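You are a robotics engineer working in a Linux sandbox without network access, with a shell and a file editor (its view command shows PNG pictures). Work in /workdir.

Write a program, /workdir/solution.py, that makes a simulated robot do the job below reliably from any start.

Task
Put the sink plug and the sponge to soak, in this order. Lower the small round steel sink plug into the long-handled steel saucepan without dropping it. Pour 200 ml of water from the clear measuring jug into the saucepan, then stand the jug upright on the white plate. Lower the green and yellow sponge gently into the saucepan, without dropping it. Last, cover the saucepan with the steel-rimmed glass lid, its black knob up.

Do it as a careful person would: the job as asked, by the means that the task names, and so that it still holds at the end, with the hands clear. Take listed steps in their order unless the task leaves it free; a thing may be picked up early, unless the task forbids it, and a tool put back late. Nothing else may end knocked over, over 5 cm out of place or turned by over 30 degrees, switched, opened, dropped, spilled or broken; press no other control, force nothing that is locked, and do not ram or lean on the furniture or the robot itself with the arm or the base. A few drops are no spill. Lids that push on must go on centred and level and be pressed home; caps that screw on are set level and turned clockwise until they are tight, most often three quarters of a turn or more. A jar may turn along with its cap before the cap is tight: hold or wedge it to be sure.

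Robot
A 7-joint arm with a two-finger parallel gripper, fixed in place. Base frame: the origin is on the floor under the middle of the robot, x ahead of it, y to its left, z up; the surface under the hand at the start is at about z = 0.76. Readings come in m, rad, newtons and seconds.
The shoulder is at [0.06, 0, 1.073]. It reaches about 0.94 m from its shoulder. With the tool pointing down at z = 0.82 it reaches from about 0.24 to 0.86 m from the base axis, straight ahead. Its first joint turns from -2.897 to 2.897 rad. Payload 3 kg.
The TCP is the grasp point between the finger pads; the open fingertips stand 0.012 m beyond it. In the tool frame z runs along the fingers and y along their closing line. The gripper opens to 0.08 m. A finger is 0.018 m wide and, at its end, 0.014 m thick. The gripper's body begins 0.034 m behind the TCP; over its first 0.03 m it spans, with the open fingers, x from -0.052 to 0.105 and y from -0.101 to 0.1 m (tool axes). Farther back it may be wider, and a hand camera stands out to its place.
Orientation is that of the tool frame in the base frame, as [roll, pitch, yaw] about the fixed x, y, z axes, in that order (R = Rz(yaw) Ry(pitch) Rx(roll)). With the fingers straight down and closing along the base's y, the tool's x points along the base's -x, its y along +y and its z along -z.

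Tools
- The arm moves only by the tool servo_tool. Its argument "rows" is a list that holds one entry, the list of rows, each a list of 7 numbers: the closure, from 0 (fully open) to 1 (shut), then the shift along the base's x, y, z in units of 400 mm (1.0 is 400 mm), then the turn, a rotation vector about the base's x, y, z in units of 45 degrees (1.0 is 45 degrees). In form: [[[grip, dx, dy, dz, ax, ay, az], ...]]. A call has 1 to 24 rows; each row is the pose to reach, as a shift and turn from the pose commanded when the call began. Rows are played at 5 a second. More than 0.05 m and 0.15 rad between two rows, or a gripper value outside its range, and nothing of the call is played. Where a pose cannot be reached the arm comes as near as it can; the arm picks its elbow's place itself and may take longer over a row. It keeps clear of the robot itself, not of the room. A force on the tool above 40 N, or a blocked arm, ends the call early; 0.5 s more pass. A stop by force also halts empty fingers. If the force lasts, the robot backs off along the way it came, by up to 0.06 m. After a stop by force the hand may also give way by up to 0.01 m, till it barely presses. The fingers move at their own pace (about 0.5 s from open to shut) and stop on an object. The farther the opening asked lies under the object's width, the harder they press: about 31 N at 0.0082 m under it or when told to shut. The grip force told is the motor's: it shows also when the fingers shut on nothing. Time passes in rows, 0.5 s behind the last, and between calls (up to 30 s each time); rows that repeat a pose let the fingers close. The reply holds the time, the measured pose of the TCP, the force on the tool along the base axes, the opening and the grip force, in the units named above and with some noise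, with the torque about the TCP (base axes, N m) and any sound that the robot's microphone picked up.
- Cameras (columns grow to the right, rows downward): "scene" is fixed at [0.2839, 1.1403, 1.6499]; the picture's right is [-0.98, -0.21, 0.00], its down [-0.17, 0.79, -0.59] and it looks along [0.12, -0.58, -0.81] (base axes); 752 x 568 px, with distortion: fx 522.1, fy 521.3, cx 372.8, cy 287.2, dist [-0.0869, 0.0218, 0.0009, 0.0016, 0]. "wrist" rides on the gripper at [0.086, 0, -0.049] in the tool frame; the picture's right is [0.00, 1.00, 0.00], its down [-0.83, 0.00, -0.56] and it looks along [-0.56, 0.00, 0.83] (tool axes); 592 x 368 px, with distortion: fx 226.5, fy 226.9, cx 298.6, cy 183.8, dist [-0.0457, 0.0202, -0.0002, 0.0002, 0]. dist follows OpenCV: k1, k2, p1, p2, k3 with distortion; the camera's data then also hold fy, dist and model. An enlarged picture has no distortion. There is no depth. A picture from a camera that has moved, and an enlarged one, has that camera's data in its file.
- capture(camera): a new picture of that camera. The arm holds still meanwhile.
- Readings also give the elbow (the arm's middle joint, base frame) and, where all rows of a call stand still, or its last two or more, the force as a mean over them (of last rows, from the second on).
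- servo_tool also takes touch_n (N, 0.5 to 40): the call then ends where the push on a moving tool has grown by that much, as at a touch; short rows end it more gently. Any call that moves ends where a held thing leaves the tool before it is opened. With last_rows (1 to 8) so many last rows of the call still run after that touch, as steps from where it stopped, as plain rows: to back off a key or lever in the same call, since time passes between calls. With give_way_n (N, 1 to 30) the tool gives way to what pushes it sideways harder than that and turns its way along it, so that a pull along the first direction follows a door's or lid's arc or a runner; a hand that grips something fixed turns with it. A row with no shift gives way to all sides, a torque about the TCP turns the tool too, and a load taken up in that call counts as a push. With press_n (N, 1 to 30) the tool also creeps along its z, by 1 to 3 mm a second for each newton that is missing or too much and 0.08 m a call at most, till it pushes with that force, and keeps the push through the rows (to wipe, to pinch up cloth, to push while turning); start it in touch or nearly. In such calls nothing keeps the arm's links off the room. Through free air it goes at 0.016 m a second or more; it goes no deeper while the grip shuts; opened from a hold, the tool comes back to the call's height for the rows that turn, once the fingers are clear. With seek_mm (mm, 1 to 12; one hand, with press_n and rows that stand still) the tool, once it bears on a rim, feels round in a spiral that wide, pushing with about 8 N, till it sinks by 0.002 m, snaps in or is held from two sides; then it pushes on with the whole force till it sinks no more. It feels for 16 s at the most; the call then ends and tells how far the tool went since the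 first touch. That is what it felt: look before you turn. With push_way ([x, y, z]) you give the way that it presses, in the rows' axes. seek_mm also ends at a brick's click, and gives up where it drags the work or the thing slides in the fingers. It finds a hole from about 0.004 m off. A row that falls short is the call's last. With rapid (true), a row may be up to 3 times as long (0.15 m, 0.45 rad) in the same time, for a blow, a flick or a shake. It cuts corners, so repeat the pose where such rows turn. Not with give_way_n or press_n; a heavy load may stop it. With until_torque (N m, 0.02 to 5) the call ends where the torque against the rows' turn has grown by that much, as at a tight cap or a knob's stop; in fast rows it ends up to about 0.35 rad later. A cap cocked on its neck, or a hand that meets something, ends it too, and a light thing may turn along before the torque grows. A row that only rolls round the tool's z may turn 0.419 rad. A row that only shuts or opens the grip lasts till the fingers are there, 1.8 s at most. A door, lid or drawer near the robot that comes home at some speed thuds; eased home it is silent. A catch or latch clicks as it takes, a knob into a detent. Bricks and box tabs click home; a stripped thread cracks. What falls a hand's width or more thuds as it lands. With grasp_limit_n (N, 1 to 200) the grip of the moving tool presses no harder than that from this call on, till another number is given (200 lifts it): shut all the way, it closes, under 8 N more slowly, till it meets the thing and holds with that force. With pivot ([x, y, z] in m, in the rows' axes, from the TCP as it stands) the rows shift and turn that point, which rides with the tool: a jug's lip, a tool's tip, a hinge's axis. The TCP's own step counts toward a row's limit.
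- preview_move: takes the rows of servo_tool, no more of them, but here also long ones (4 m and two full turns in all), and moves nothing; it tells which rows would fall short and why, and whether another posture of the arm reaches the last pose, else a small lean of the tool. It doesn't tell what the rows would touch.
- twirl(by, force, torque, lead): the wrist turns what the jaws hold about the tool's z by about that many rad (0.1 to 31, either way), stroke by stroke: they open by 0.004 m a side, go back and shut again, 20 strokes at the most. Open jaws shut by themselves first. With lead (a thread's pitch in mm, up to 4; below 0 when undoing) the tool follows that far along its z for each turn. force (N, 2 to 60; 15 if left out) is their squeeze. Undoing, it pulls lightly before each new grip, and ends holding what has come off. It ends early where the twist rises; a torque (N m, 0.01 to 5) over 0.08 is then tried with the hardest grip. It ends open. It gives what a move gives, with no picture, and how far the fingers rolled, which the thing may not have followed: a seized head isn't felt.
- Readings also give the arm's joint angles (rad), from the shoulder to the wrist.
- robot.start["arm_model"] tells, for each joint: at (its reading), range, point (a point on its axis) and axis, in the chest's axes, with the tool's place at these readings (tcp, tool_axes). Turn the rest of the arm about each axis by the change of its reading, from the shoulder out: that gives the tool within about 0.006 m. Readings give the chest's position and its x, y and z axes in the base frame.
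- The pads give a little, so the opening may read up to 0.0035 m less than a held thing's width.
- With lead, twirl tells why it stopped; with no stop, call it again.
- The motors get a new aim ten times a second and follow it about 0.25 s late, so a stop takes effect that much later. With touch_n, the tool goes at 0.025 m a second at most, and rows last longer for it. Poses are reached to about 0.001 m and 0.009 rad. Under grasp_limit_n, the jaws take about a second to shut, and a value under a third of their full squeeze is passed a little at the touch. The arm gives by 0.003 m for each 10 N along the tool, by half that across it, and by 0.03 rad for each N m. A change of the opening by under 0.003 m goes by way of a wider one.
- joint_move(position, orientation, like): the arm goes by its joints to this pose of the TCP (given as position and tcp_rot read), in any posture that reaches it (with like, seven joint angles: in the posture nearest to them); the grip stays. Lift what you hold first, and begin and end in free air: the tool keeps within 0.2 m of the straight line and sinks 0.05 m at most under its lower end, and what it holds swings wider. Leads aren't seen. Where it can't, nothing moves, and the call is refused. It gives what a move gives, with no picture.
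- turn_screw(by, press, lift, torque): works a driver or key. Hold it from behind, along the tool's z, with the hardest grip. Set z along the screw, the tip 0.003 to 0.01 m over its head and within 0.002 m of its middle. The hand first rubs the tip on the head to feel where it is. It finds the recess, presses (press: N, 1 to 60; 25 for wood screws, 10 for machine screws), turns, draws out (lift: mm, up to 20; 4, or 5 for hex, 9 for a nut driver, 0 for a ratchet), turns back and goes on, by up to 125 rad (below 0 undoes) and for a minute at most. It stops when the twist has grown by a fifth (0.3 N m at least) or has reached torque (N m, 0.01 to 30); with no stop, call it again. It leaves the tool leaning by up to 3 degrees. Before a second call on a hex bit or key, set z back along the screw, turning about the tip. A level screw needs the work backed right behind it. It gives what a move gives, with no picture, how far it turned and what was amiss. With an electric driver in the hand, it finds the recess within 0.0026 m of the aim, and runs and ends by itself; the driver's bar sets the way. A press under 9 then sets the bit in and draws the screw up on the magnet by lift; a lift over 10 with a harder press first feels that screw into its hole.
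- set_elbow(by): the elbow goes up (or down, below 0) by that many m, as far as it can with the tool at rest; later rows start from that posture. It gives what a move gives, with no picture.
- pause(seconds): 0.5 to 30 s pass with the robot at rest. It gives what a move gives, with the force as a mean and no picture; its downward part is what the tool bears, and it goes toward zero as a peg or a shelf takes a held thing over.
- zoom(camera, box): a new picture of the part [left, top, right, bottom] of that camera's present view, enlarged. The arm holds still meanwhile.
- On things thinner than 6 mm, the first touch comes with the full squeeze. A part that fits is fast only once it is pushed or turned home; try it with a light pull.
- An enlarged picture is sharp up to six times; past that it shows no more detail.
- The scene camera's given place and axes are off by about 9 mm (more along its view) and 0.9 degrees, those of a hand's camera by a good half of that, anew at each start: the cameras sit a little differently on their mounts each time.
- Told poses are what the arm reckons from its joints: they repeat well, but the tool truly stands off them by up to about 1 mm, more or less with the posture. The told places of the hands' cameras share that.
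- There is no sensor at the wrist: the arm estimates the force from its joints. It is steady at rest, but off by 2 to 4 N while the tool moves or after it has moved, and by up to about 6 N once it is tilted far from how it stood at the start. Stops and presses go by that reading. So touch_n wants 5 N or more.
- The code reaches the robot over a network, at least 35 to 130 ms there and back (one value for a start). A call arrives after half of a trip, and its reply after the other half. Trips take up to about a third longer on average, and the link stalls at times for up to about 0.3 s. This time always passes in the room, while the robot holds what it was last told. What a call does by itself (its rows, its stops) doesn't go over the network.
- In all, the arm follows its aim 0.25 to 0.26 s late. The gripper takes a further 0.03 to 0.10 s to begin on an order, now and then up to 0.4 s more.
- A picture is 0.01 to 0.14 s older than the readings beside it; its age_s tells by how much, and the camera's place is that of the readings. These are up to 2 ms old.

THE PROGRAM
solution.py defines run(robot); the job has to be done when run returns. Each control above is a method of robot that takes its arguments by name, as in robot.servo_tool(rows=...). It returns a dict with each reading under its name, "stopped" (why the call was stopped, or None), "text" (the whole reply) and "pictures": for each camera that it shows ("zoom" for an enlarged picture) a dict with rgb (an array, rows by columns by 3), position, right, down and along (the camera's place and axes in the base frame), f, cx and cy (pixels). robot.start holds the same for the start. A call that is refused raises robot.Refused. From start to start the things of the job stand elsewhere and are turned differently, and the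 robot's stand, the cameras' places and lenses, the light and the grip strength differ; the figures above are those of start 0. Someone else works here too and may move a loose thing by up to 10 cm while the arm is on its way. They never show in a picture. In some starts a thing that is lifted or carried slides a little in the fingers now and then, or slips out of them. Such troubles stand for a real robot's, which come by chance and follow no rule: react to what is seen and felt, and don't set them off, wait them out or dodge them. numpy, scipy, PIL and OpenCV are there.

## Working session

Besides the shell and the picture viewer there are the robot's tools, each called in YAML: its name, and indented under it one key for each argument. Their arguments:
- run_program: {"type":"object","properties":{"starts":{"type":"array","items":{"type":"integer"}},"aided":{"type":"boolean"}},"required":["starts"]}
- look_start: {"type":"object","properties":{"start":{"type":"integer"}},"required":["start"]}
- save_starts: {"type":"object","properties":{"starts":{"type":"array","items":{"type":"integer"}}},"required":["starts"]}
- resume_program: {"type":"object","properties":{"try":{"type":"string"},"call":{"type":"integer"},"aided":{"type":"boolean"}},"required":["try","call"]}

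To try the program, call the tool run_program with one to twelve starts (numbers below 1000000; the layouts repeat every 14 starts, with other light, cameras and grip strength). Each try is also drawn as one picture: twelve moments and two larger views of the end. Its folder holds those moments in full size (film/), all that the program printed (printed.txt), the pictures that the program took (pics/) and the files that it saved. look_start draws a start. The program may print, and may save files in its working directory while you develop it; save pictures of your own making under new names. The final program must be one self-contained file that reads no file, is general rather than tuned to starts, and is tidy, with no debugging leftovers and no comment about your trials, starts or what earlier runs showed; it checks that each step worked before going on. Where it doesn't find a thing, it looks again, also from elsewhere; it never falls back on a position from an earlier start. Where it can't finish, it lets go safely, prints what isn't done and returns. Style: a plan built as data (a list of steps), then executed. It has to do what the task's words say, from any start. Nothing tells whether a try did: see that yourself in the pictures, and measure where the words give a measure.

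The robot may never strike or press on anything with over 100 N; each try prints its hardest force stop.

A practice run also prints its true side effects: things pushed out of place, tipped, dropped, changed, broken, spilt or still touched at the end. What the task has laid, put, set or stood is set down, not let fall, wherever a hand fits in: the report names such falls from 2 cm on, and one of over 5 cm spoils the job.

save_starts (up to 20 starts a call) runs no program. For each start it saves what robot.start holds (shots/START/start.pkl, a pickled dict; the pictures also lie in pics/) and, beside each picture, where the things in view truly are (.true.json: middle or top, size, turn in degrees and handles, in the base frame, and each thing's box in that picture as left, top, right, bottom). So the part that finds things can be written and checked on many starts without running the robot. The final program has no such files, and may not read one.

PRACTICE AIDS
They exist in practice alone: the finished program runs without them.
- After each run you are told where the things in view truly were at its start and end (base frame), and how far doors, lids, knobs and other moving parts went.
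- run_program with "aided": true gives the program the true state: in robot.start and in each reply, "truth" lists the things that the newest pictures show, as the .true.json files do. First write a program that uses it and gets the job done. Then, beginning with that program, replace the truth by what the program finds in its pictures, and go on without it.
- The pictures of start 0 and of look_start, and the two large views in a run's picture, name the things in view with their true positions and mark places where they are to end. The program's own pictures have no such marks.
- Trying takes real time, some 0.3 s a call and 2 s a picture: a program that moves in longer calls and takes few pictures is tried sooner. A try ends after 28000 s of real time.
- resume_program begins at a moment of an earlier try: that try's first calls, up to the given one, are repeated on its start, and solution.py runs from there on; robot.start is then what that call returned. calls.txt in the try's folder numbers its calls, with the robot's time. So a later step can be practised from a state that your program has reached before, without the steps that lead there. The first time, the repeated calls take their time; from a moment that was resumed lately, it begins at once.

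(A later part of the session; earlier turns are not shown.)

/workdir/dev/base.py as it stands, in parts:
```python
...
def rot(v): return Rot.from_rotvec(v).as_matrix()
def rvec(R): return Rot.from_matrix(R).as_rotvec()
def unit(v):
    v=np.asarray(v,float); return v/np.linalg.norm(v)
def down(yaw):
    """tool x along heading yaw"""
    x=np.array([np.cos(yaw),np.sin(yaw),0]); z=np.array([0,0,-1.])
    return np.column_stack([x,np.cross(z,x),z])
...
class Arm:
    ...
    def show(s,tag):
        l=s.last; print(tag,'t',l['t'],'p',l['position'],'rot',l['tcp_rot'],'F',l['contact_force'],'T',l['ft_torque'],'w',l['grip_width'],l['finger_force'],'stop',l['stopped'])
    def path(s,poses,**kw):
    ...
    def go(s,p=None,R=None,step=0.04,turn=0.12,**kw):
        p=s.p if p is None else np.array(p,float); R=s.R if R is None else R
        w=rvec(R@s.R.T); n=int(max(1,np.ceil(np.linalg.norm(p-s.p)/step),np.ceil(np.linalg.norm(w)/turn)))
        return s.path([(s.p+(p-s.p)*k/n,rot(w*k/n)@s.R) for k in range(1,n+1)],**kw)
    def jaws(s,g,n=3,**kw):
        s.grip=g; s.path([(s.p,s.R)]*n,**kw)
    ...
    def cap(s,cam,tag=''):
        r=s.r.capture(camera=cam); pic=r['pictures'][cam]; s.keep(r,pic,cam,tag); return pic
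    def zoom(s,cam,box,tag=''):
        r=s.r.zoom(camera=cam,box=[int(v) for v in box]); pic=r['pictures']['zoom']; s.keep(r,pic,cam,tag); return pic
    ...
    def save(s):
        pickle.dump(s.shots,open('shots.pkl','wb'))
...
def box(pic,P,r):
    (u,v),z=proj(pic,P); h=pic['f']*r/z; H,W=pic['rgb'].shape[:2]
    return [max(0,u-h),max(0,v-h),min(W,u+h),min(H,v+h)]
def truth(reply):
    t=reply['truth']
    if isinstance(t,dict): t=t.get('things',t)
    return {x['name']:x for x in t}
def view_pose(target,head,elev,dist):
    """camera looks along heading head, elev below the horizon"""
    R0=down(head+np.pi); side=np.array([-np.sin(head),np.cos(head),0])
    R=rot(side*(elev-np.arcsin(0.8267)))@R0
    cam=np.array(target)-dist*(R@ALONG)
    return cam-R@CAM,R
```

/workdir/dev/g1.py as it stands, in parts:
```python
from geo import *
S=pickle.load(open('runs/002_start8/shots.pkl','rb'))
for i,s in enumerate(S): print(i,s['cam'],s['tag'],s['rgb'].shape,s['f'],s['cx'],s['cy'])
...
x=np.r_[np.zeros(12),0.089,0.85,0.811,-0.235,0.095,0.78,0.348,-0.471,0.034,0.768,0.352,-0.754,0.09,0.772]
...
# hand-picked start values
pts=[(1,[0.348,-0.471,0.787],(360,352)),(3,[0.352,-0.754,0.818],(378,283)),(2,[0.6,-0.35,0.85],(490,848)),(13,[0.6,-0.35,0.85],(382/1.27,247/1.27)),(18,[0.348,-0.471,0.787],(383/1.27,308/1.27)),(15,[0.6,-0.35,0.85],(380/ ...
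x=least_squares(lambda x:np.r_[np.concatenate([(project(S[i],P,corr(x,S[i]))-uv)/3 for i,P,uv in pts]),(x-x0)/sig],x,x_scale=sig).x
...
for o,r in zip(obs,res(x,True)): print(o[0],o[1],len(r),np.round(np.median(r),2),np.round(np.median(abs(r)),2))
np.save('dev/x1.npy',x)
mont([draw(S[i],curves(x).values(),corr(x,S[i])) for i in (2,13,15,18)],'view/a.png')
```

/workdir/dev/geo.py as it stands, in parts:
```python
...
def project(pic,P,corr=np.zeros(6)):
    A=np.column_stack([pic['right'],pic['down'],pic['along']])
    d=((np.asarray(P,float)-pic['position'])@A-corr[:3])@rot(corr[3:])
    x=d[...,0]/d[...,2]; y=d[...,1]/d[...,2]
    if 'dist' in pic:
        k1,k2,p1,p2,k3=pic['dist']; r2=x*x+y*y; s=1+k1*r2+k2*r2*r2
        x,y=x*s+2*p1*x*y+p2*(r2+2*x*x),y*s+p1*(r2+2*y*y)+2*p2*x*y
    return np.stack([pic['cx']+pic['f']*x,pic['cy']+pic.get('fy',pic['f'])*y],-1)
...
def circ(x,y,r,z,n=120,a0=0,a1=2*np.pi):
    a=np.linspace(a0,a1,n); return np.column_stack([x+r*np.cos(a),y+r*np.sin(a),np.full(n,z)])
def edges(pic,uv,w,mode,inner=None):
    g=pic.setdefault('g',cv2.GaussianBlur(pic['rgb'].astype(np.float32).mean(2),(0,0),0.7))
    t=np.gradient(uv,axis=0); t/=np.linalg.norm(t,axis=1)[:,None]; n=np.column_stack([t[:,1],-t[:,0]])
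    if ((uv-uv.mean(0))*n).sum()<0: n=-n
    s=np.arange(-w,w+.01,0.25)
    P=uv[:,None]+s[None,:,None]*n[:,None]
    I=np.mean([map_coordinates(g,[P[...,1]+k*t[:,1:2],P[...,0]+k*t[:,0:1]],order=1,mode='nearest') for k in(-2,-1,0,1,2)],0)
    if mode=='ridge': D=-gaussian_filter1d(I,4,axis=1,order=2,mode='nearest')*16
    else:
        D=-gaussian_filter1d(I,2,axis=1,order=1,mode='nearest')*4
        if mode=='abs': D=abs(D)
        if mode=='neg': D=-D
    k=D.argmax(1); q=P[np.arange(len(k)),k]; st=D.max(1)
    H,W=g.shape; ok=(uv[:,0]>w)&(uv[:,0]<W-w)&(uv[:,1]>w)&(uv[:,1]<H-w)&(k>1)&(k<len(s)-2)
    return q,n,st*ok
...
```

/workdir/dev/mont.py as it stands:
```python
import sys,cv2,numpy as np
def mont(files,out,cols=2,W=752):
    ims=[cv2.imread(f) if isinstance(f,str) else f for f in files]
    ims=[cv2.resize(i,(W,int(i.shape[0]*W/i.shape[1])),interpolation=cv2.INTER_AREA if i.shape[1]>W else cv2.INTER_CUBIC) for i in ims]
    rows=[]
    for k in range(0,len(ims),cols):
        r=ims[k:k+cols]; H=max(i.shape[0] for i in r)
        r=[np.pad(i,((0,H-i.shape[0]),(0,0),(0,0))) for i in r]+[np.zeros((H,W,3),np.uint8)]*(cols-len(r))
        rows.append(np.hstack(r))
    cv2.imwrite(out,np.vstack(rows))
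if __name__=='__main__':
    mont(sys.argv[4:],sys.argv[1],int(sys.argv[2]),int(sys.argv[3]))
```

View /workdir/view/a.png

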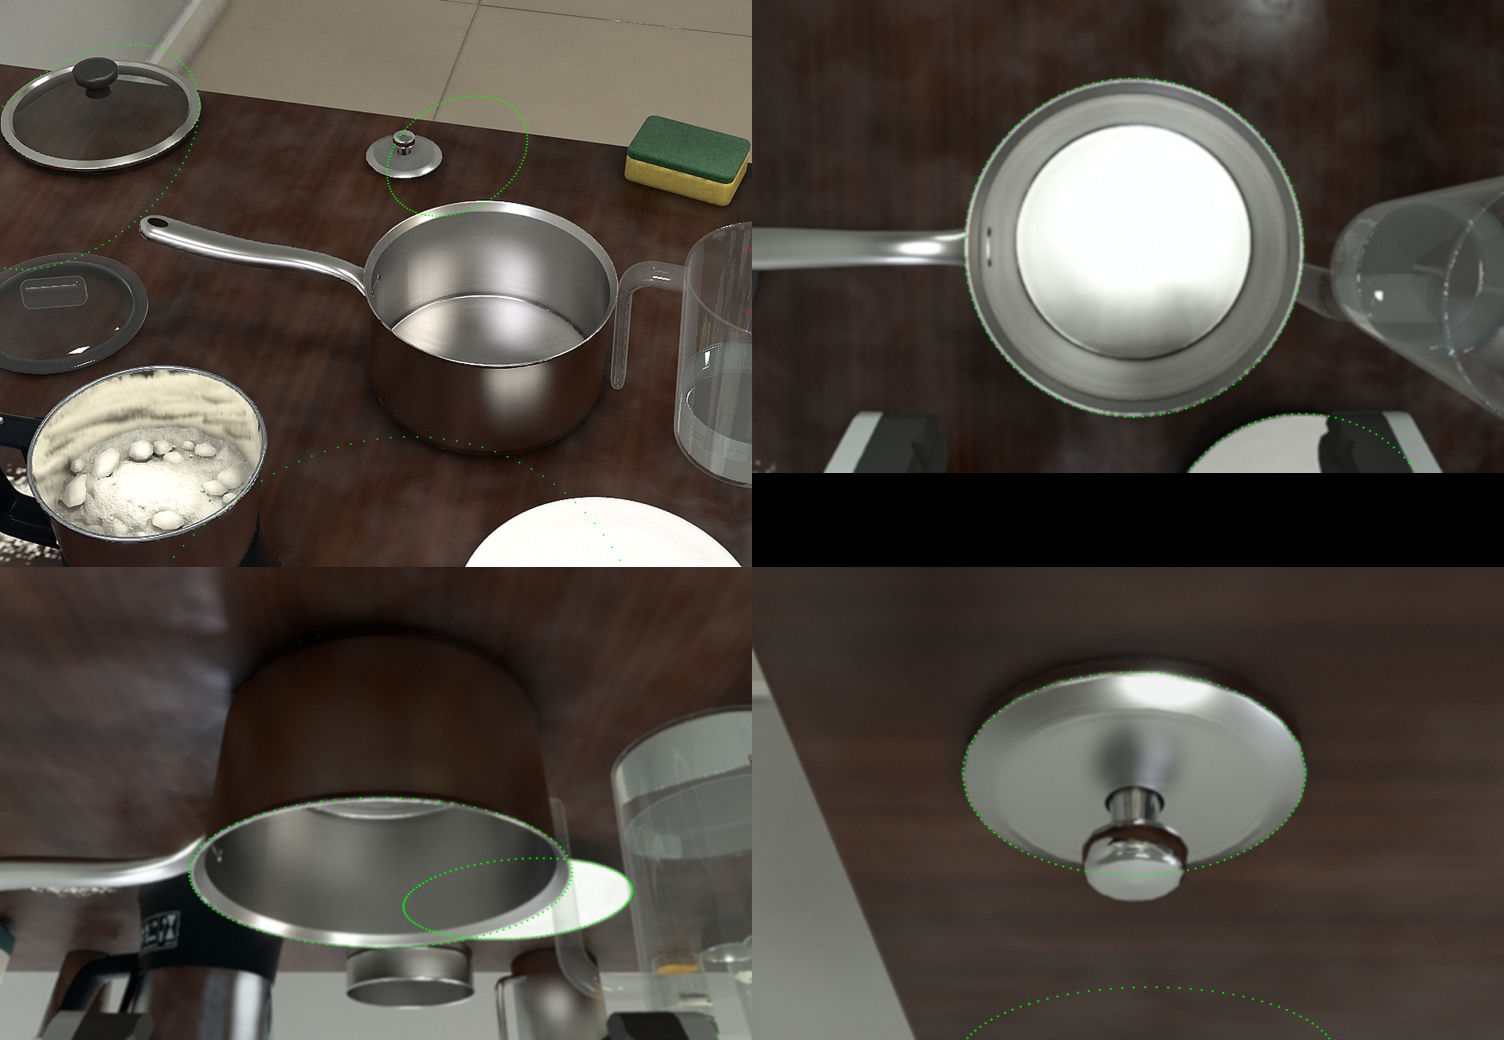

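```bash
cd /workdir; sed -i 's/(490,848)/(490,281)/' dev/g1.py; sed -i 's/k=D.argmax(1); q=P\[np.arange(len(k)),k\]; st=D.max(1)/k=D.argmax(1); ii=np.arange(len(k)); kk=np.clip(k,1,len(s)-2); a,b,c=D[ii,kk-1],D[ii,kk],D[ii,kk+1]; q=P[ii,k]+n*(0.25*np.clip(0.5*(a-c)\/(a-2*b+c-1e-9),-1,1))[:,None]; st=D.max(1)/' dev/geo.py; python3 dev/g1.py 2>/dev/null | tail -32
cat > dev/g2.py <<'EOF'
from geo import *
np.set_printoptions(precision=4,suppress=True,linewidth=150)
S=pickle.load(open('runs/002_start8/shots.pkl','rb')); x=np.load('dev/x1.npy')
def corr(s): return x[:6] if s['cam']=='wrist' else x[6:12]
def ortho(s,o,u,v,ur,vr,res=0.00025,gain=1.5):
    U,V=np.meshgrid(np.arange(*ur,res),np.arange(vr[1],vr[0],-res))
    uv=project(s,np.array(o)+U[...,None]*np.array(u)+V[...,None]*np.array(v),corr(s)).astype(np.float32)
    im=cv2.remap(np.clip(s['rgb'][...,::-1]*gain,0,255).astype(np.uint8),uv[...,0],uv[...,1],cv2.INTER_CUBIC)
    for a in np.arange(np.ceil(ur[0]*100),ur[1]*100):
        X=int(round((a/100-ur[0])/res)); cv2.putText(im,str(int(a)),(X-5,12),0,0.4,(0,255,255))
        for b in np.arange(np.ceil(vr[0]*100),vr[1]*100):
            Y=int(round((vr[1]-b/100)/res)); cv2.circle(im,(X,Y),1,(0,255,0),-1); cv2.putText(im,str(int(b)),(0,Y+4),0,0.4,(0,255,255))
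    return im
if __name__=='__main__':
    ims=[ortho(S[i],[0.62,-0.175,0.76],[0,1,0],[0,0,1],(-.1,.1),(-.01,.16)) for i in (0,9,5)]
    ims.append(ortho(S[11],[0.62,-0.175,0.905],[0,1,0],[1,0,0],(-.1,.1),(-.085,.085)))
    mont(ims,'view/a.png',2,800)
EOF
python3 dev/g2.py
```

```text
17 wrist  (368, 592, 3) 226.5 298.6 183.8
18 wrist plug (373, 592, 3) 878.8 300.2 185.7
19 wrist lid (373, 592, 3) 660.9 291.8 -85.1
20 scene hand (567, 752, 3) 1894.1 283.4 865.5
[-0.0003 -0.0023 -0.0068  0.0068 -0.004   0.0021]
[-0.0125 -0.0075 -0.0238  0.0095  0.0149 -0.0069]
[ 0.0893  0.8525  0.811  -0.2349  0.0951  0.7789  0.3476 -0.4706  0.0338  0.7635  0.352  -0.754   0.0899  0.7701]
0 pan 54 0.16 0.24
0 plate 22 0.12 0.13
1 plug 111 -0.0 0.37
2 pan 118 0.04 0.14
2 plate 43 0.01 0.18
2 plug 116 0.07 0.3
2 lid 96 0.19 0.31
3 lid 86 -0.16 0.28
5 pan 61 0.12 0.14
5 plate 82 -0.01 0.23
7 pan 55 -0.04 0.16
7 plate 119 -0.07 0.24
11 pan 78 0.05 0.26
11 plate 42 -0.1 0.16
13 pan 120 0.07 0.11
13 plate 22 0.3 0.3
15 pan 97 0.1 0.19
18 plug 95 0.05 0.35
4 pan 106 -0.18 0.2
4 plate 120 -0.16 0.19
6 plate 120 -0.04 0.15
10 pan 118 -0.19 0.2
10 plate 93 -0.1 0.18
12 pan 119 -0.26 0.28
12 plate 59 -0.34 0.39
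```

View /workdir/view/a.png

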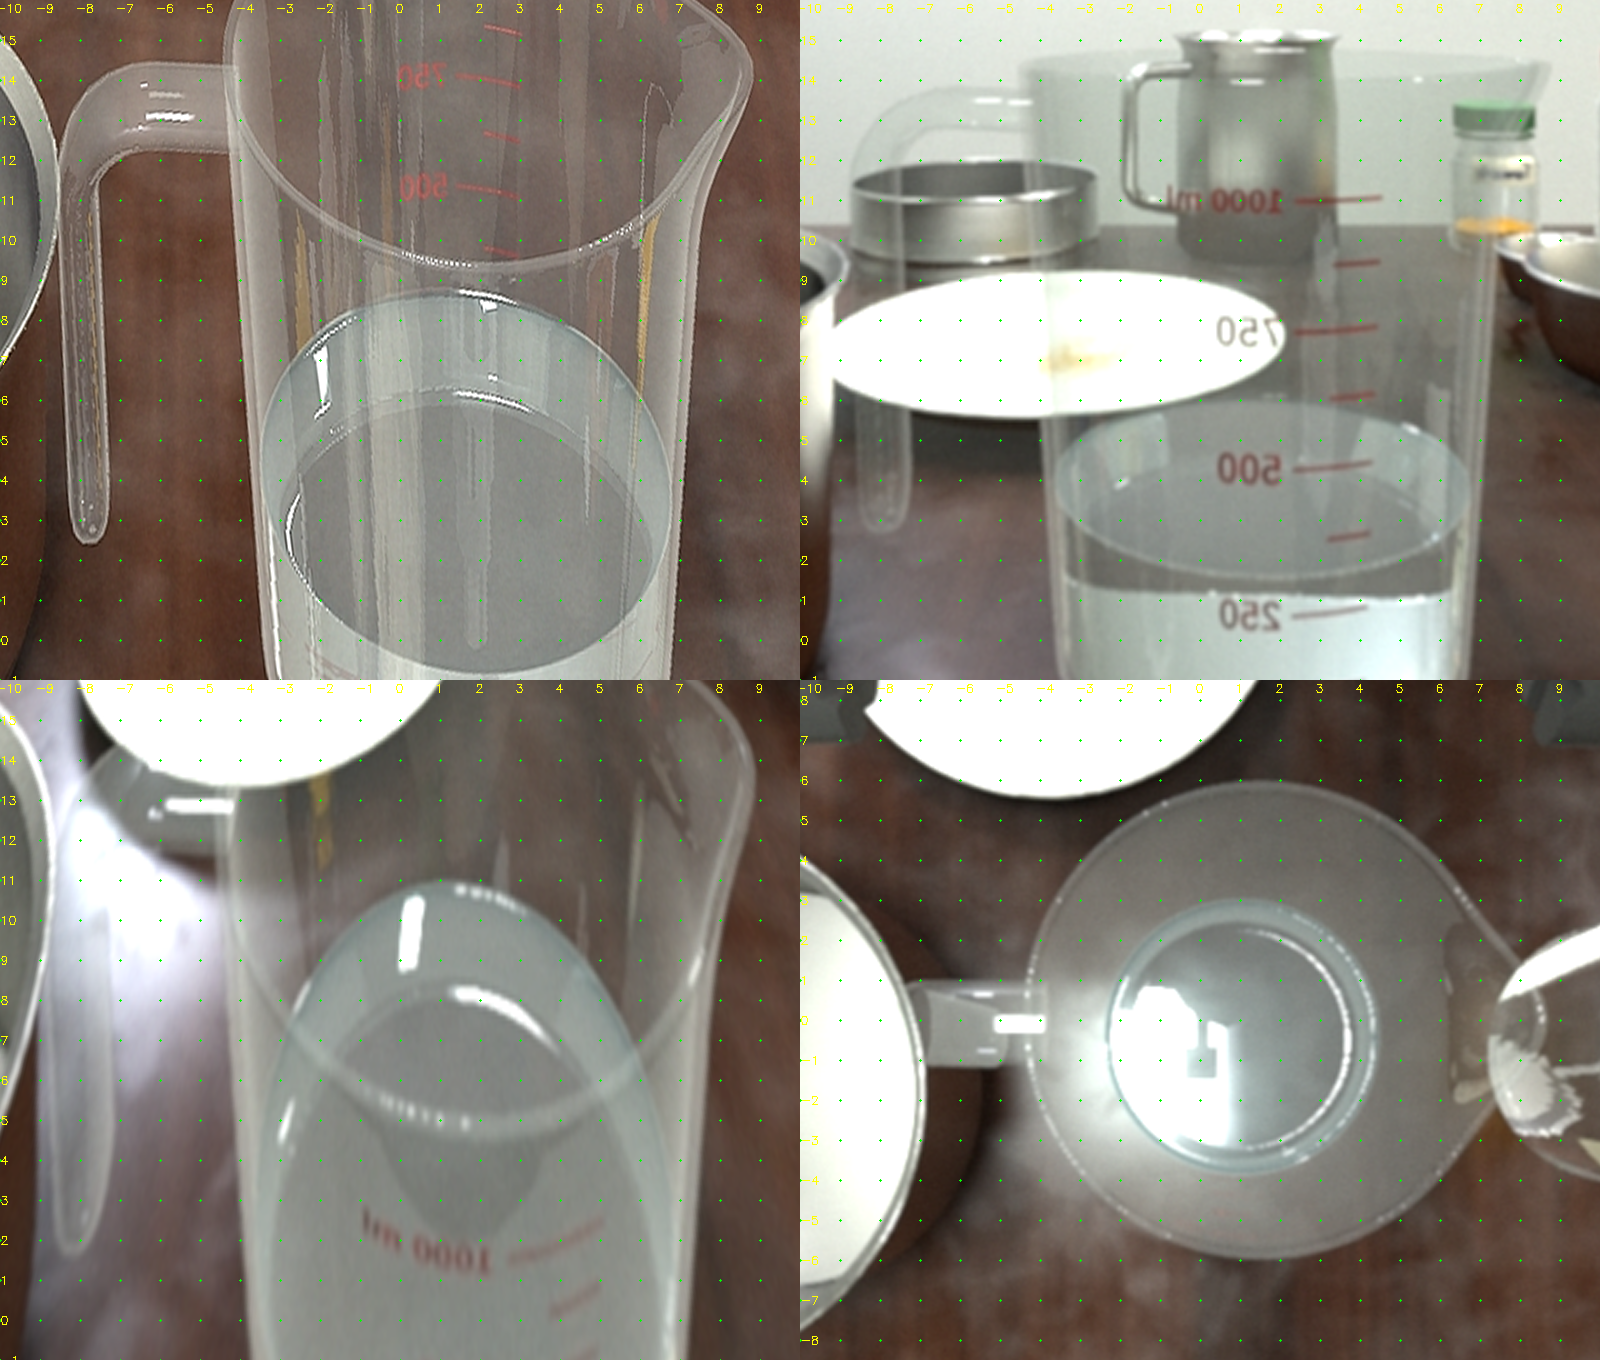

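```bash
cd /workdir; cat > dev/g3.py <<'EOF'
from g2 import *
# water ring
y=np.array([0.62,-0.1593,0.0515,0.801])
for w in (5,3,2,2):
    obs=[(i,*edges(S[i],project(S[i],circ(*y),corr(S[i])),w,'pos')) for i in (0,5,7,9,11)]
    f=lambda y:np.concatenate([((project(S[i],circ(*y),corr(S[i]))-q)*n).sum(1)[st>1.5] for i,q,n,st in obs])
    y=least_squares(f,y,x_scale=1e-3,loss='cauchy',f_scale=.4).x
print('water',y,np.median(abs(f(y))),len(f(y)))
y=np.array([0.62,-0.1593,0.06,0.905]); c=lambda y:circ(*y,a0=np.pi/2+.8,a1=2.5*np.pi-.8)
for w in (4,3,2,2):
    obs=[(i,*edges(S[i],project(S[i],c(y),corr(S[i])),w,'ridge')) for i in (0,5,7,11)]
    f=lambda y:np.concatenate([((project(S[i],c(y),corr(S[i]))-q)*n).sum(1)[st>1.5] for i,q,n,st in obs])
    y=least_squares(f,y,x_scale=1e-3,loss='cauchy',f_scale=.4).x
print('rim ridge',y,np.median(abs(f(y))),len(f(y)))
# unwrap the wall
def unwrap(s):
    A,Z=np.meshgrid(np.linspace(np.pi-1.0,np.pi+1.0,400),np.arange(.16,-.01,-.00025))
    r=0.0505+0.0095*Z/0.145
    P=np.stack([0.62+r*np.cos(A),-0.1593+r*np.sin(A),0.76+Z],-1); uv=project(s,P,corr(s)).astype(np.float32)
    im=cv2.remap(s['rgb'][...,::-1],uv[...,0],uv[...,1],cv2.INTER_CUBIC)
    red=(im[:,120:145,2].astype(float)-im[:,120:145,1]).mean(1)
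    from scipy.signal import find_peaks
    print('marks',Z[find_peaks(red,prominence=10)[0],0])
    im=cv2.convertScaleAbs(im,alpha=1.5)
    for b in range(0,16): Y=int((.16-b/100)/.00025); cv2.line(im,(180,Y),(220,Y),(0,255,0)); cv2.putText(im,str(b),(0,Y+4),0,.4,(0,255,255))
    return im
a=np.hstack([unwrap(S[9]),unwrap(S[7])]); unwrap(S[5]); unwrap(S[0])
def side(i,c,ur,vr,res):
    d=np.array(c)-S[i]['position']; u=unit([d[1],-d[0],0]); return ortho(S[i],c,u,[0,0,1],ur,vr,res,1.2)
mont([a,side(19,[.352,-.754,.76],(-.1,.1),(-.03,.09),.00025),side(18,[.3476,-.4706,.76],(-.04,.04),(-.015,.04),.0001),ortho(S[13],[0.6,-0.35,0.8525],[0,1,0],[1,0,0],(-.1,.1),(-.03,.1),gain=1.)],'view/a.png',2,800)
y=np.array([0.6,-0.35,0.08,0.766])
for w in (6,3,2,2):
    obs=[(i,*edges(S[i],project(S[i],circ(*y,a0=a0,a1=a1),corr(S[i])),w,'pos'),a0,a1) for i,a0,a1 in ((13,0,6.28),(2,2.2,4.3),(5,-.3,.9),(11,3.2,6.2))]
    f=lambda y:np.concatenate([((project(S[i],circ(*y,a0=a0,a1=a1),corr(S[i]))-q)*n).sum(1)[st>1.5] for i,q,n,st,a0,a1 in obs])
    y=least_squares(f,y,x_scale=1e-3,loss='cauchy',f_scale=.4).x
print('pan floor',y,np.median(abs(f(y))),len(f(y)))
EOF
python3 dev/g3.py
```

```text
water [ 0.6188 -0.1601  0.0531  0.8005] 0.7580460021830697 444
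rim ridge [ 0.62   -0.16    0.0588  0.9048] 0.20578168636005326 343
marks [0.121  0.108  0.0945 0.0807 0.0515]
marks [0.1212 0.1082 0.0947 0.081  0.0667]
marks []
marks [0.122  0.1087 0.0955 0.0815 0.0672 0.0525]
pan floor [ 0.5994 -0.3503  0.0818  0.7651] 0.252381968677971 478
```

View /workdir/view/a.png

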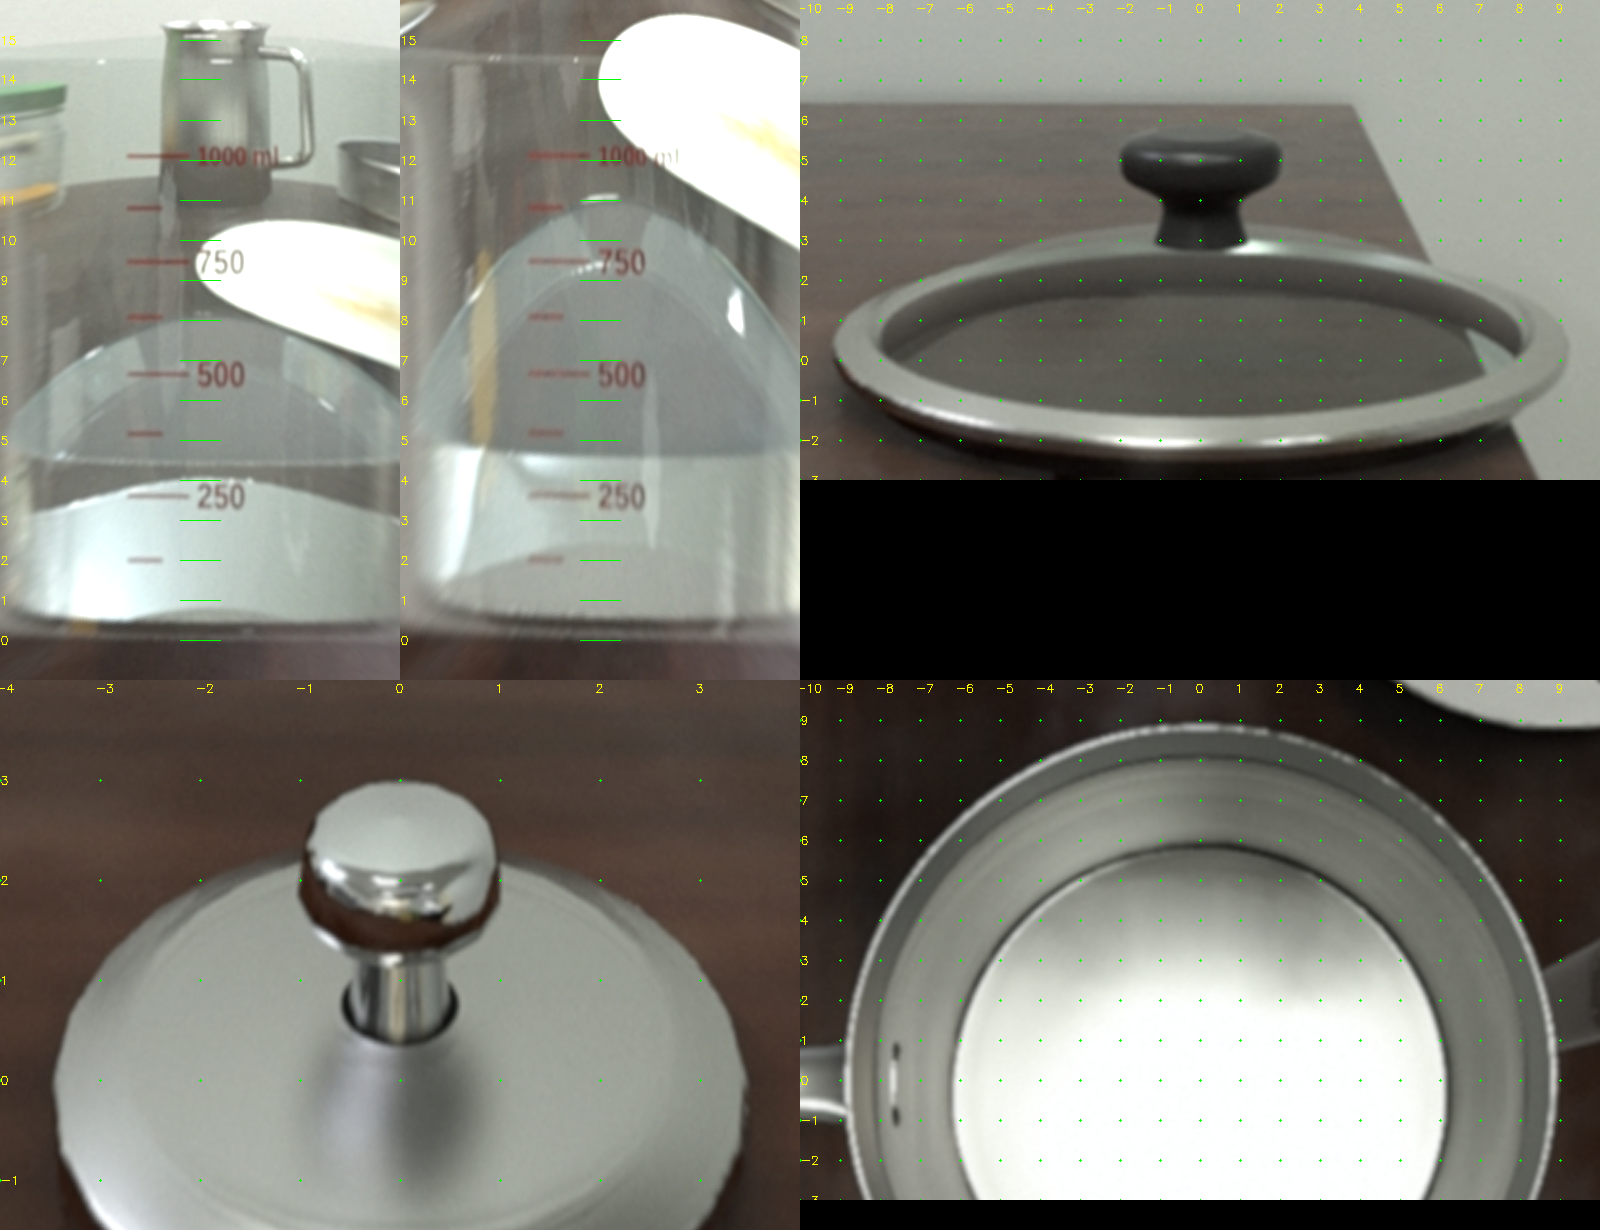

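```bash
cd /workdir; cat > dev/e2.py <<'EOF'
def Rz(a): return rot([0,0,a])
def Ry(a): return rot([0,a,0])
def run(robot):
    a=Arm(robot)
    T=truth(robot.start)
    sc=robot.start['pictures']['scene']
    def tell(tag,zoom=True):
        if zoom: a.zoom('scene',box(sc,jp+jR@[0,0,.07],0.17),tag)
        a.cap('wrist',tag)
        t=truth(a.reply).get('measuring jug')
        a.show(tag); print('     ',{k:v for k,v in (t or {}).items() if k!='box'},'expected',np.round(jp+jR@[0.0155,0,0.0725],4))
    try:
        j=T['measuring jug']; jR=Rz(np.radians(j['yaw'])); jp=np.array(j['centre'])-jR@[0.0153,0,0]; jp[2]=0.76
        s=T['saucepan']; pan=np.array(s['centre'])-Rz(np.radians(s['yaw']))@[0.083,0,0]; pan[2]=0.8525
        gR=Ry(np.radians(30))@down(0); gp=np.array([0.076,0,0.134])
        def tool(p,R): return p+R@gp,R@gR
        p,R=tool(jp,jR)
        rows=[[0,*((pp-a.p)/.4),*(rvec(RR@a.R.T)/(np.pi/4))] for pp,RR in ((p+[0,0,.1],R),(p,R),(p+[.3,0,0],R))]
        r=robot.preview_move(rows=[[[float(v) for v in x] for x in rows]]); print(r)
        a.grip=0.45
        a.go(p+[0,0,0.1],R); a.go(p,R,step=0.02); tell('at')
        a.jaws(1,5); tell('shut',False)
        def move(p2,R2,piv=np.zeros(3),step=0.02,turn=0.06):
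            nonlocal jp,jR
            w=rvec(R2@jR.T); A=jp+jR@piv
            n=int(max(1,np.ceil(1.5*np.linalg.norm(p2-A)/step),np.ceil(1.5*np.linalg.norm(w)/turn)))
            ps=[]
            for k in range(1,n+1):
                u=k/n; u=u*u*(3-2*u); Rk=rot(w*u)@jR; pk=A+(p2-A)*u-Rk@piv; ps.append(tool(pk,Rk))
            ok=a.path(ps); jp,jR=pk,Rk
            if not ok: print(a.last['text']); raise SystemExit
        move(jp+[0,0,0.03],jR,step=0.01); tell('lift')
        robot.pause(seconds=5); tell('wait',False)
        if truth(a.reply)['measuring jug']['tilt']>12: return
        move(jp+[0,0,0.13],jR); tell('high',False)
        H=Rz(np.radians(130)); LIP=np.array([-0.071,0,0.145])
        move(pan+H@[0.11,0,0.06],H); tell('turned',False)
        move(pan+H@[0.035,0,0.11],H@Ry(np.radians(-30)),LIP); tell('30',False)
        move(pan+H@[0.035,0,0.055],H@Ry(np.radians(-50)),LIP); robot.pause(seconds=2); tell('50')
        for t in (58,62,66):
            move(pan+H@[0.035,0,0.045],H@Ry(np.radians(-t)),LIP,turn=0.02); tell(str(t)); robot.pause(seconds=4); tell(str(t)+'w',False)
        print(a.reply['truth'])
        move(pan+H@[0.035,0,0.11],H@Ry(np.radians(-30)),LIP)
        move(pan+H@[0.11,0,0.06],H); tell('back')
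        pl=np.array(T['side plate']['centre']); H=Rz(np.radians(165))
        move(pl+[0,0,0.14],H); move(pl+[0,0,0.02],H); tell('above')
        a.go(a.p-[0,0,0.03],step=0.002,touch_n=5); print(a.last['text']); tell('down',False)
        a.jaws(0.4); tell('open'); a.go(a.p+[0,0,0.1]); tell('end')
        p,R=view_pose(pl+[0,0,0.05],np.radians(-15),np.radians(35),0.32); a.go(p,R)
        w=a.cap('wrist'); a.zoom('wrist',box(w,pl+[0,0,0.04],0.08),'jug')
        a.zoom('scene',box(sc,pl+[0,0,0.04],0.09),'jug')
        a.zoom('scene',box(sc,pan,0.12),'pan')
    finally:
        a.save()
EOF
cat dev/base.py dev/e2.py > solution.py
```

```text
(no output)
```

run_program:
  starts: [8]
  aided: true

```text
start 8: the program ran to its end; ended at 82 s after 60 calls; force stops 0; side effects: none; picture: runs/003_start8/film.png
truly, at the start (base frame, m): plug middle [0.348, -0.471, 0.773], turned 23.0 degrees; saucepan middle [0.6, -0.433, 0.809], turned -90.0 degrees; measuring jug middle [0.62, -0.175, 0.832], turned -90.0 degrees; side plate middle [0.811, -0.235, 0.77], turned 92.0 degrees; sponge middle [0.314, -0.225, 0.776]; saucepan lid middle [0.352, -0.754, 0.789], turned 4.0 degrees; storage jar lid middle [0.615, -0.005, 0.894], turned -78.0 degrees
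truly, at the end (base frame, m): plug middle [0.348, -0.471, 0.773], turned 23.0 degrees; saucepan middle [0.6, -0.433, 0.809], turned -90.0 degrees; measuring jug middle [0.794, -0.232, 0.839], turned 165.0 degrees; side plate middle [0.811, -0.235, 0.77], turned 92.0 degrees; sponge middle [0.314, -0.225, 0.776]; saucepan lid middle [0.352, -0.754, 0.789], turned 4.0 degrees; storage jar lid middle [0.615, -0.005, 0.894], turned -78.0 degrees; storage jar middle [0.615, -0.005, 0.829], turned -78.0 degrees; almond bowl middle [0.815, 0.02, 0.783], turned -90.0 degrees; spoon middle [0.635, 0.105, 0.769], turned 4.0 degrees; cardamom bowl middle [0.925, 0.015, 0.774], turned -90.0 degrees; big grinder jar middle [0.85, -0.527, 0.833], turned -90.0 degrees; cashew bowl middle [0.775, 0.14, 0.78], turned -90.0 degrees; teaspoon middle [0.625, 0.17, 0.767], turned -3.0 degrees; steel milk jug middle [1.034, -0.16, 0.828], turned 60.0 degrees; pistachio bowl middle [0.89, 0.12, 0.777], turned -90.0 degrees
t 66.9 p [0.4805, -0.2076, 1.0468] rot [3.14, 0.526, 2.271] F [0.5, 0.7, -2.9] T [0.19, 0.09, -0.12] w 0.0218 43.2 stop None
      {'name': 'measuring jug', 'centre': [0.518, -0.253, 0.984], 'size': [0.173, 0.12, 0.145], 'yaw': 130.0, 'tilt': 1, 'foot_top_z': [0.909, 1.058], 'handles': [[0.467, -0.192, 0.993]]} expected [ 0.5193 -0.2539  0.985 ]
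above t 74.4 p [0.7376, -0.2152, 0.9241] rot [3.142, 0.522, 2.876] F [1.1, 2.5, -2.9] T [-0.03, 0.27, -0.13] w 0.0218 42.7 stop None
      {'name': 'measuring jug', 'centre': [0.794, -0.231, 0.86], 'size': [0.173, 0.12, 0.145], 'yaw': 165.0, 'tilt': 2, 'foot_top_z': [0.785, 0.935], 'handles': [[0.717, -0.21, 0.87]]} expected [ 0.796  -0.231   0.8625]
t: 78.0
position: [0.7374, -0.2155, 0.9022]
tcp_rot: [3.14, 0.534, 2.876]
contact_force: [-0.1, -0.2, -1.6]
ft_torque: [0.07, 0.1, -0.09]
grip_width: 0.0218
finger_force: 43.1
joint angles: [-0.543, 0.574, 0.206, 1.941, -0.38, 0.113, 0.234]
elbow: [0.274, -0.109, 1.2951]
joints allow a turn about the tool's z of: [2.967, -4.363]
chest position: [0.0002, 0.0001, 1.0732]
chest axes: [[1.0, 0.0, -0.0001], [0.0, 1.0, 0.0], [0.0001, 0.0, 1.0]]
stopped in row 15: the force on the tool changed by as much as was asked; the commanded pose now lies on the row's line, as far along as the tool got
down t 78.0 p [0.7374, -0.2155, 0.9022] rot [3.14, 0.534, 2.876] F [-0.1, -0.2, -1.6] T [0.07, 0.1, -0.09] w 0.0218 43.1 stop stopped in row 15: the force on the tool changed by as much as was asked; the commanded pose now lies on the row's line, as far along as the tool got
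      {'name': 'measuring jug', 'centre': [0.795, -0.232, 0.84], 'size': [0.173, 0.12, 0.145], 'yaw': 165.0, 'tilt': 1, 'foot_top_z': [0.766, 0.913], 'handles': [[0.718, -0.211, 0.848]]} expected [ 0.796  -0.231   0.8625]
open t 79.4 p [0.7375, -0.2156, 0.9023] rot [-3.14, 0.527, 2.878] F [-0.6, 0.5, -1.1] T [0.01, -0.11, -0.11] w 0.0478 0.2 stop None
      {'name': 'measuring jug', 'centre': [0.794, -0.232, 0.839], 'size': [0.173, 0.12, 0.145], 'yaw': 165.0, 'tilt': 0, 'foot_top_z': [0.766, 0.911], 'handles': [[0.717, -0.211, 0.846]]} expected [ 0.796  -0.231   0.8625]
end t 80.7 p [0.7376, -0.2152, 1.0016] rot [-3.14, 0.525, 2.876] F [-0.4, 0.7, -2.1] T [0.02, -0.19, -0.2] w 0.0478 0.1 stop None
      {'name': 'measuring jug', 'centre': [0.794, -0.232, 0.839], 'size': [0.173, 0.12, 0.145], 'yaw': 165.0, 'tilt': 0, 'foot_top_z': [0.766, 0.911], 'handles': [[0.717, -0.211, 0.846]]} expected [ 0.796  -0.231   0.8625]
```

```bash
cd /workdir; d=$(ls -d runs/* | tail -1); echo $d; cut -c1-700 $d/printed.txt | head -48
```

```text
runs/003_start8
{'stopped': None, 'text': 'would fall short: row 3 (row 3: the arm is stretched; short by 0.131 m and 0.0 rad; no clear posture reaches the last pose from here)', 'would fall short': 'row 3 (row 3: the arm is stretched; short by 0.131 m and 0.0 rad; no clear posture reaches the last pose from here)', 'truth': [{'name': 'plug', 'centre': [0.348, -0.471, 0.773], 'size': [0.068, 0.068, 0.027], 'yaw': 23.0, 'tilt': 0, 'foot_top_z': [0.76, 0.787], 'handles': [[0.348, -0.471, 0.782]]}, {'name': 'saucepan', 'centre': [0.6, -0.433, 0.809], 'size': [0.344, 0.178, 0.097], 'yaw': -90.0, 'tilt': 0, 'foot_top_z': [0.76, 0.857], 'handles': [[0.6, -0.543, 0.845]]}, {'name': 'measuring jug', 'centre': [0.62
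at t 5.0 p [0.6203, -0.2354, 0.8937] rot [-3.138, 0.527, -1.572] F [-1.3, -1.4, -0.5] T [0.1, -0.1, -0.09] w 0.044 0.0 stop None
      {'name': 'measuring jug', 'centre': [0.62, -0.175, 0.832], 'size': [0.173, 0.12, 0.145], 'yaw': -90.0, 'tilt': 0, 'foot_top_z': [0.76, 0.905], 'handles': [[0.62, -0.255, 0.84]]} expected [ 0.62   -0.1752  0.8325]
shut t 6.8 p [0.6203, -0.2353, 0.894] rot [-3.138, 0.525, -1.572] F [-2.1, -1.4, -0.8] T [0.1, -0.36, -0.16] w 0.0218 42.9 stop None
      {'name': 'measuring jug', 'centre': [0.62, -0.175, 0.832], 'size': [0.173, 0.12, 0.145], 'yaw': -90.0, 'tilt': 0, 'foot_top_z': [0.76, 0.905], 'handles': [[0.62, -0.255, 0.84]]} expected [ 0.62   -0.1752  0.8325]
lift t 8.4 p [0.6201, -0.2361, 0.9239] rot [3.138, 0.524, -1.576] F [-1.1, -1.0, -6.1] T [-0.06, -0.09, -0.11] w 0.0218 43.2 stop None
      {'name': 'measuring jug', 'centre': [0.62, -0.176, 0.862], 'size': [0.173, 0.12, 0.145], 'yaw': -90.0, 'tilt': 0, 'foot_top_z': [0.789, 0.935], 'handles': [[0.62, -0.256, 0.87]]} expected [ 0.62   -0.1752  0.8625]
wait t 8.4 p [0.6201, -0.2361, 0.9239] rot [3.138, 0.524, -1.576] F [-1.1, -1.0, -6.1] T [-0.06, -0.09, -0.11] w 0.0218 43.2 stop None
      {'name': 'measuring jug', 'centre': [0.62, -0.176, 0.862], 'size': [0.173, 0.12, 0.145], 'yaw': -90.0, 'tilt': 1, 'foot_top_z': [0.789, 0.936], 'handles': [[0.62, -0.257, 0.87]]} expected [ 0.62   -0.1752  0.8625]
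high t 16.7 p [0.6209, -0.2362, 1.0546] rot [3.14, 0.522, -1.576] F [-0.2, -2.8, -6.1] T [0.18, 0.0, -0.02] w 0.0218 43.2 stop None
      {'name': 'measuring jug', 'centre': [0.62, -0.176, 0.992], 'size': [0.173, 0.12, 0.145], 'yaw': -90.0, 'tilt': 1, 'foot_top_z': [0.919, 1.066], 'handles': [[0.62, -0.257, 1.001]]} expected [ 0.62   -0.1752  0.9925]
turned t 30.8 p [0.4805, -0.2072, 1.0461] rot [-3.14, 0.524, 2.271] F [-0.4, 1.8, -5.1] T [0.03, 0.05, -0.11] w 0.0218 43.0 stop None
      {'name': 'measuring jug', 'centre': [0.519, -0.253, 0.983], 'size': [0.173, 0.12, 0.145], 'yaw': 130.0, 'tilt': 1, 'foot_top_z': [0.908, 1.058], 'handles': [[0.467, -0.192, 0.992]]} expected [ 0.5193 -0.2539  0.985 ]
30 t 34.2 p [0.4918, -0.2215, 1.0264] rot [-3.136, 0.004, 2.273] F [-0.6, 0.6, -4.8] T [-0.18, 0.07, -0.1] w 0.0218 43.7 stop None
      {'name': 'measuring jug', 'centre': [0.504, -0.237, 0.942], 'size': [0.173, 0.12, 0.145], 'yaw': 130.0, 'tilt': 31, 'foot_top_z': [0.835, 1.05], 'handles': [[0.462, -0.188, 0.99]]} expected [ 0.506 -0.238  0.943]
50 t 36.6 p [0.5113, -0.2445, 1.0127] rot [-3.138, -0.351, 2.267] F [-0.8, -1.2, -5.2] T [0.0, -0.06, -0.09] w 0.0218 43.2 stop None
      {'name': 'measuring jug', 'centre': [0.504, -0.237, 0.927], 'size': [0.173, 0.12, 0.145], 'yaw': 130.0, 'tilt': 51, 'foot_top_z': [0.814, 1.041], 'handles': [[0.476, -0.203, 0.995]]} expected [ 0.5061 -0.2381  0.9272]
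58 t 42.1 p [0.5215, -0.2566, 1.0167] rot [3.14, -0.488, 2.272] F [-1.3, -0.6, -5.5] T [-0.06, -0.03, -0.11] w 0.0218 43.2 stop None
      {'name': 'measuring jug', 'centre': [0.507, -0.24, 0.933], 'size': [0.173, 0.12, 0.145], 'yaw': 130.0, 'tilt': 59, 'foot_top_z': [0.822, 1.045], 'handles': [[0.484, -0.214, 1.006]]} expected [ 0.5085 -0.241   0.9324]
58w t 42.1 p [0.5215, -0.2566, 1.0167] rot [3.14, -0.488, 2.272] F [-1.3, -0.6, -5.5] T [-0.06, -0.03, -0.11] w 0.0218 43.2 stop None
      {'name': 'measuring jug', 'centre': [0.507, -0.24, 0.933], 'size': [0.173, 0.12, 0.145], 'yaw': 130.0, 'tilt': 59, 'foot_top_z': [0.821, 1.044], 'handles': [[0.484, -0.213, 1.006]]} expected [ 0.5085 -0.241   0.9324]
62 t 48.6 p [0.5276, -0.2624, 1.0224] rot [-3.141, -0.553, 2.272] F [-1.8, -2.1, -5.7] T [0.02, -0.19, -0.28] w 0.0218 43.0 stop None
      {'name': 'measuring jug', 'centre': [0.509, -0.242, 0.94], 'size': [0.173, 0.12, 0.145], 'yaw': 130.0, 'tilt': 63, 'foot_top_z': [0.83, 1.051], 'handles': [[0.49, -0.219, 1.015]]} expected [ 0.5103 -0.243   0.9398]
62w t 48.6 p [0.5276, -0.2624, 1.0224] rot [-3.141, -0.553, 2.272] F [-1.8, -2.1, -5.7] T [0.02, -0.19, -0.28] w 0.0218 43.0 stop None
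      {'name': 'measuring jug', 'centre': [0.509, -0.242, 0.941], 'size': [0.173, 0.12, 0.145], 'yaw': 130.0, 'tilt': 63, 'foot_top_z': [0.83, 1.051], 'handles': [[0.49, -0.219, 1.016]]} expected [ 0.5103 -0.243   0.9398]
66 t 55.1 p [0.5334, -0.2692, 1.0277] rot [3.14, -0.626, 2.271] F [-1.0, -2.2, -4.6] T [0.04, -0.26, -0.26] w 0.0218 42.7 stop None
      {'name': 'measuring jug', 'centre': [0.511, -0.244, 0.948], 'size': [0.173, 0.12, 0.145], 'yaw': 130.0, 'tilt': 67, 'foot_top_z': [0.84, 1.056], 'handles': [[0.496, -0.225, 1.025]]} expected [ 0.5123 -0.2455  0.947 ]
66w t 55.1 p [0.5334, -0.2692, 1.0277] rot [3.14, -0.626, 2.271] F [-1.0, -2.2, -4.6] T [0.04, -0.26, -0.26] w 0.0218 42.7 stop None
      {'name': 'measuring jug', 'centre': [0.511, -0.244, 0.948], 'size': [0.173, 0.12, 0.145], 'yaw': 130.0, 'tilt': 67, 'foot_top_z': [0.84, 1.056], 'handles': [[0.495, -0.226, 1.025]]} expected [ 0.5123 -0.2455  0.947 ]
[{'name': 'plug', 'centre': [0.348, -0.471, 0.773], 'size': [0.068, 0.068, 0.027], 'yaw': 23.0, 'tilt': 0, 'foot_top_z': [0.76, 0.787], 'handles': [[0.348, -0.471, 0.782]]}, {'name': 'saucepan', 'centre': [0.6, -0.433, 0.809], 'size': [0.344, 0.178, 0.097], 'yaw': -90.0, 'tilt': 0, 'foot_top_z': [0.76, 0.857], 'handles': [[0.6, -0.543, 0.845]]}, {'name': 'measuring jug', 'centre': [0.511, -0.244, 0.948], 'size': [0.173, 0.12, 0.145], 'yaw': 130.0, 'tilt': 67, 'foot_top_z': [0.84, 1.056], 'handles': [[0.495, -0.226, 1.025]]}, {'name': 'side plate', 'centre': [0.811, -0.235, 0.77], 'size': [0.19, 0.187, 0.02], 'yaw': 92.0, 'tilt': 0, 'foot_top_z': [0.76, 0.78]}, {'name': 'sponge', 'centre': [0
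back t 66.9 p [0.4805, -0.2076, 1.0468] rot [3.14, 0.526, 2.271] F [0.5, 0.7, -2.9] T [0.19, 0.09, -0.12] w 0.0218 43.2 stop None
      {'name': 'measuring jug', 'centre': [0.518, -0.253, 0.984], 'size': [0.173, 0.12, 0.145], 'yaw': 130.0, 'tilt': 1, 'foot_top_z': [0.909, 1.058], 'handles': [[0.467, -0.192, 0.993]]} expected [ 0.5193 -0.2539  0.985 ]
above t 74.4 p [0.7376, -0.2152, 0.9241] rot [3.142, 0.522, 2.876] F [1.1, 2.5, -2.9] T [-0.03, 0.27, -0.13] w 0.0218 42.7 stop None
      {'name': 'measuring jug', 'centre': [0.794, -0.231, 0.86], 'size': [0.173, 0.12, 0.145], 'yaw': 165.0, 'tilt': 2, 'foot_top_z': [0.785, 0.935], 'handles': [[0.717, -0.21, 0.87]]} expected [ 0.796  -0.231   0.8625]
t: 78.0
position: [0.7374, -0.2155, 0.9022]
tcp_rot: [3.14, 0.534, 2.876]
contact_force: [-0.1, -0.2, -1.6]
ft_torque: [0.07, 0.1, -0.09]
grip_width: 0.0218
finger_force: 43.1
joint angles: [-0.543, 0.574, 0.206, 1.941, -0.38, 0.113, 0.234]
elbow: [0.274, -0.109, 1.2951]
joints allow a turn about the tool's z of: [2.967, -4.363]
chest position: [0.0002, 0.0001, 1.0732]
chest axes: [[1.0, 0.0, -0.0001], [0.0, 1.0, 0.0], [0.0001, 0.0, 1.0]]
stopped in row 15: the force on the tool changed by as much as was asked; the commanded pose now lies on the row's line, as far along as the tool got
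down t 78.0 p [0.7374, -0.2155, 0.9022] rot [3.14, 0.534, 2.876] F [-0.1, -0.2, -1.6] T [0.07, 0.1, -0.09] w 0.0218 43.1 stop stopped in row 15: the force on the tool changed by as much as was asked; the commanded pose now lies on the row's line, as far along as the tool got
```

```bash
cd /workdir; cat > dev/sh.py <<'EOF'
import sys,pickle,cv2,numpy as np
sys.path.insert(0,'dev')
from mont import mont
S=pickle.load(open(sys.argv[1]+'/shots.pkl','rb'))
if len(sys.argv)==2:
    print([(i,s['cam'],s['tag']) for i,s in enumerate(S)])
else:
    ims=[]
    for i in sys.argv[4:]:
        s=S[int(i)]; im=s['rgb'][...,::-1].copy(); cv2.putText(im,f"{i} {s['tag']}",(5,18),0,.6,(0,255,255)); ims.append(im)
    mont(ims,'view/a.png',int(sys.argv[2]),int(sys.argv[3]))
EOF
python3 dev/sh.py runs/003_start8;  python3 dev/sh.py runs/003_start8 3 560 4 11 12 14 15 17 18 21 31 32 33 23
```

```text
[(0, 'scene', 'at'), (1, 'wrist', 'at'), (2, 'wrist', 'shut'), (3, 'scene', 'lift'), (4, 'wrist', 'lift'), (5, 'wrist', 'wait'), (6, 'wrist', 'high'), (7, 'wrist', 'turned'), (8, 'wrist', '30'), (9, 'scene', '50'), (10, 'wrist', '50'), (11, 'scene', '58'), (12, 'wrist', '58'), (13, 'wrist', '58w'), (14, 'scene', '62'), (15, 'wrist', '62'), (16, 'wrist', '62w'), (17, 'scene', '66'), (18, 'wrist', '66'), (19, 'wrist', '66w'), (20, 'scene', 'back'), (21, 'wrist', 'back'), (22, 'scene', 'above'), (23, 'wrist', 'above'), (24, 'wrist', 'down'), (25, 'scene', 'open'), (26, 'wrist', 'open'), (27, 'scene', 'end'), (28, 'wrist', 'end'), (29, 'wrist', ''), (30, 'wrist', 'jug'), (31, 'scene', 'jug'), (32, 'scene', 'pan')]Traceback (most recent call last):
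  File "/workdir/dev/sh.py", line 10, in <module>
    s=S[int(i)]; im=s['rgb'][...,::-1].copy(); cv2.putText(im,f"{i} {s['tag']}",(5,18),0,.6,(0,255,255)); ims.append(im)
      ~^^^^^^^^
IndexError: list index out of range
```

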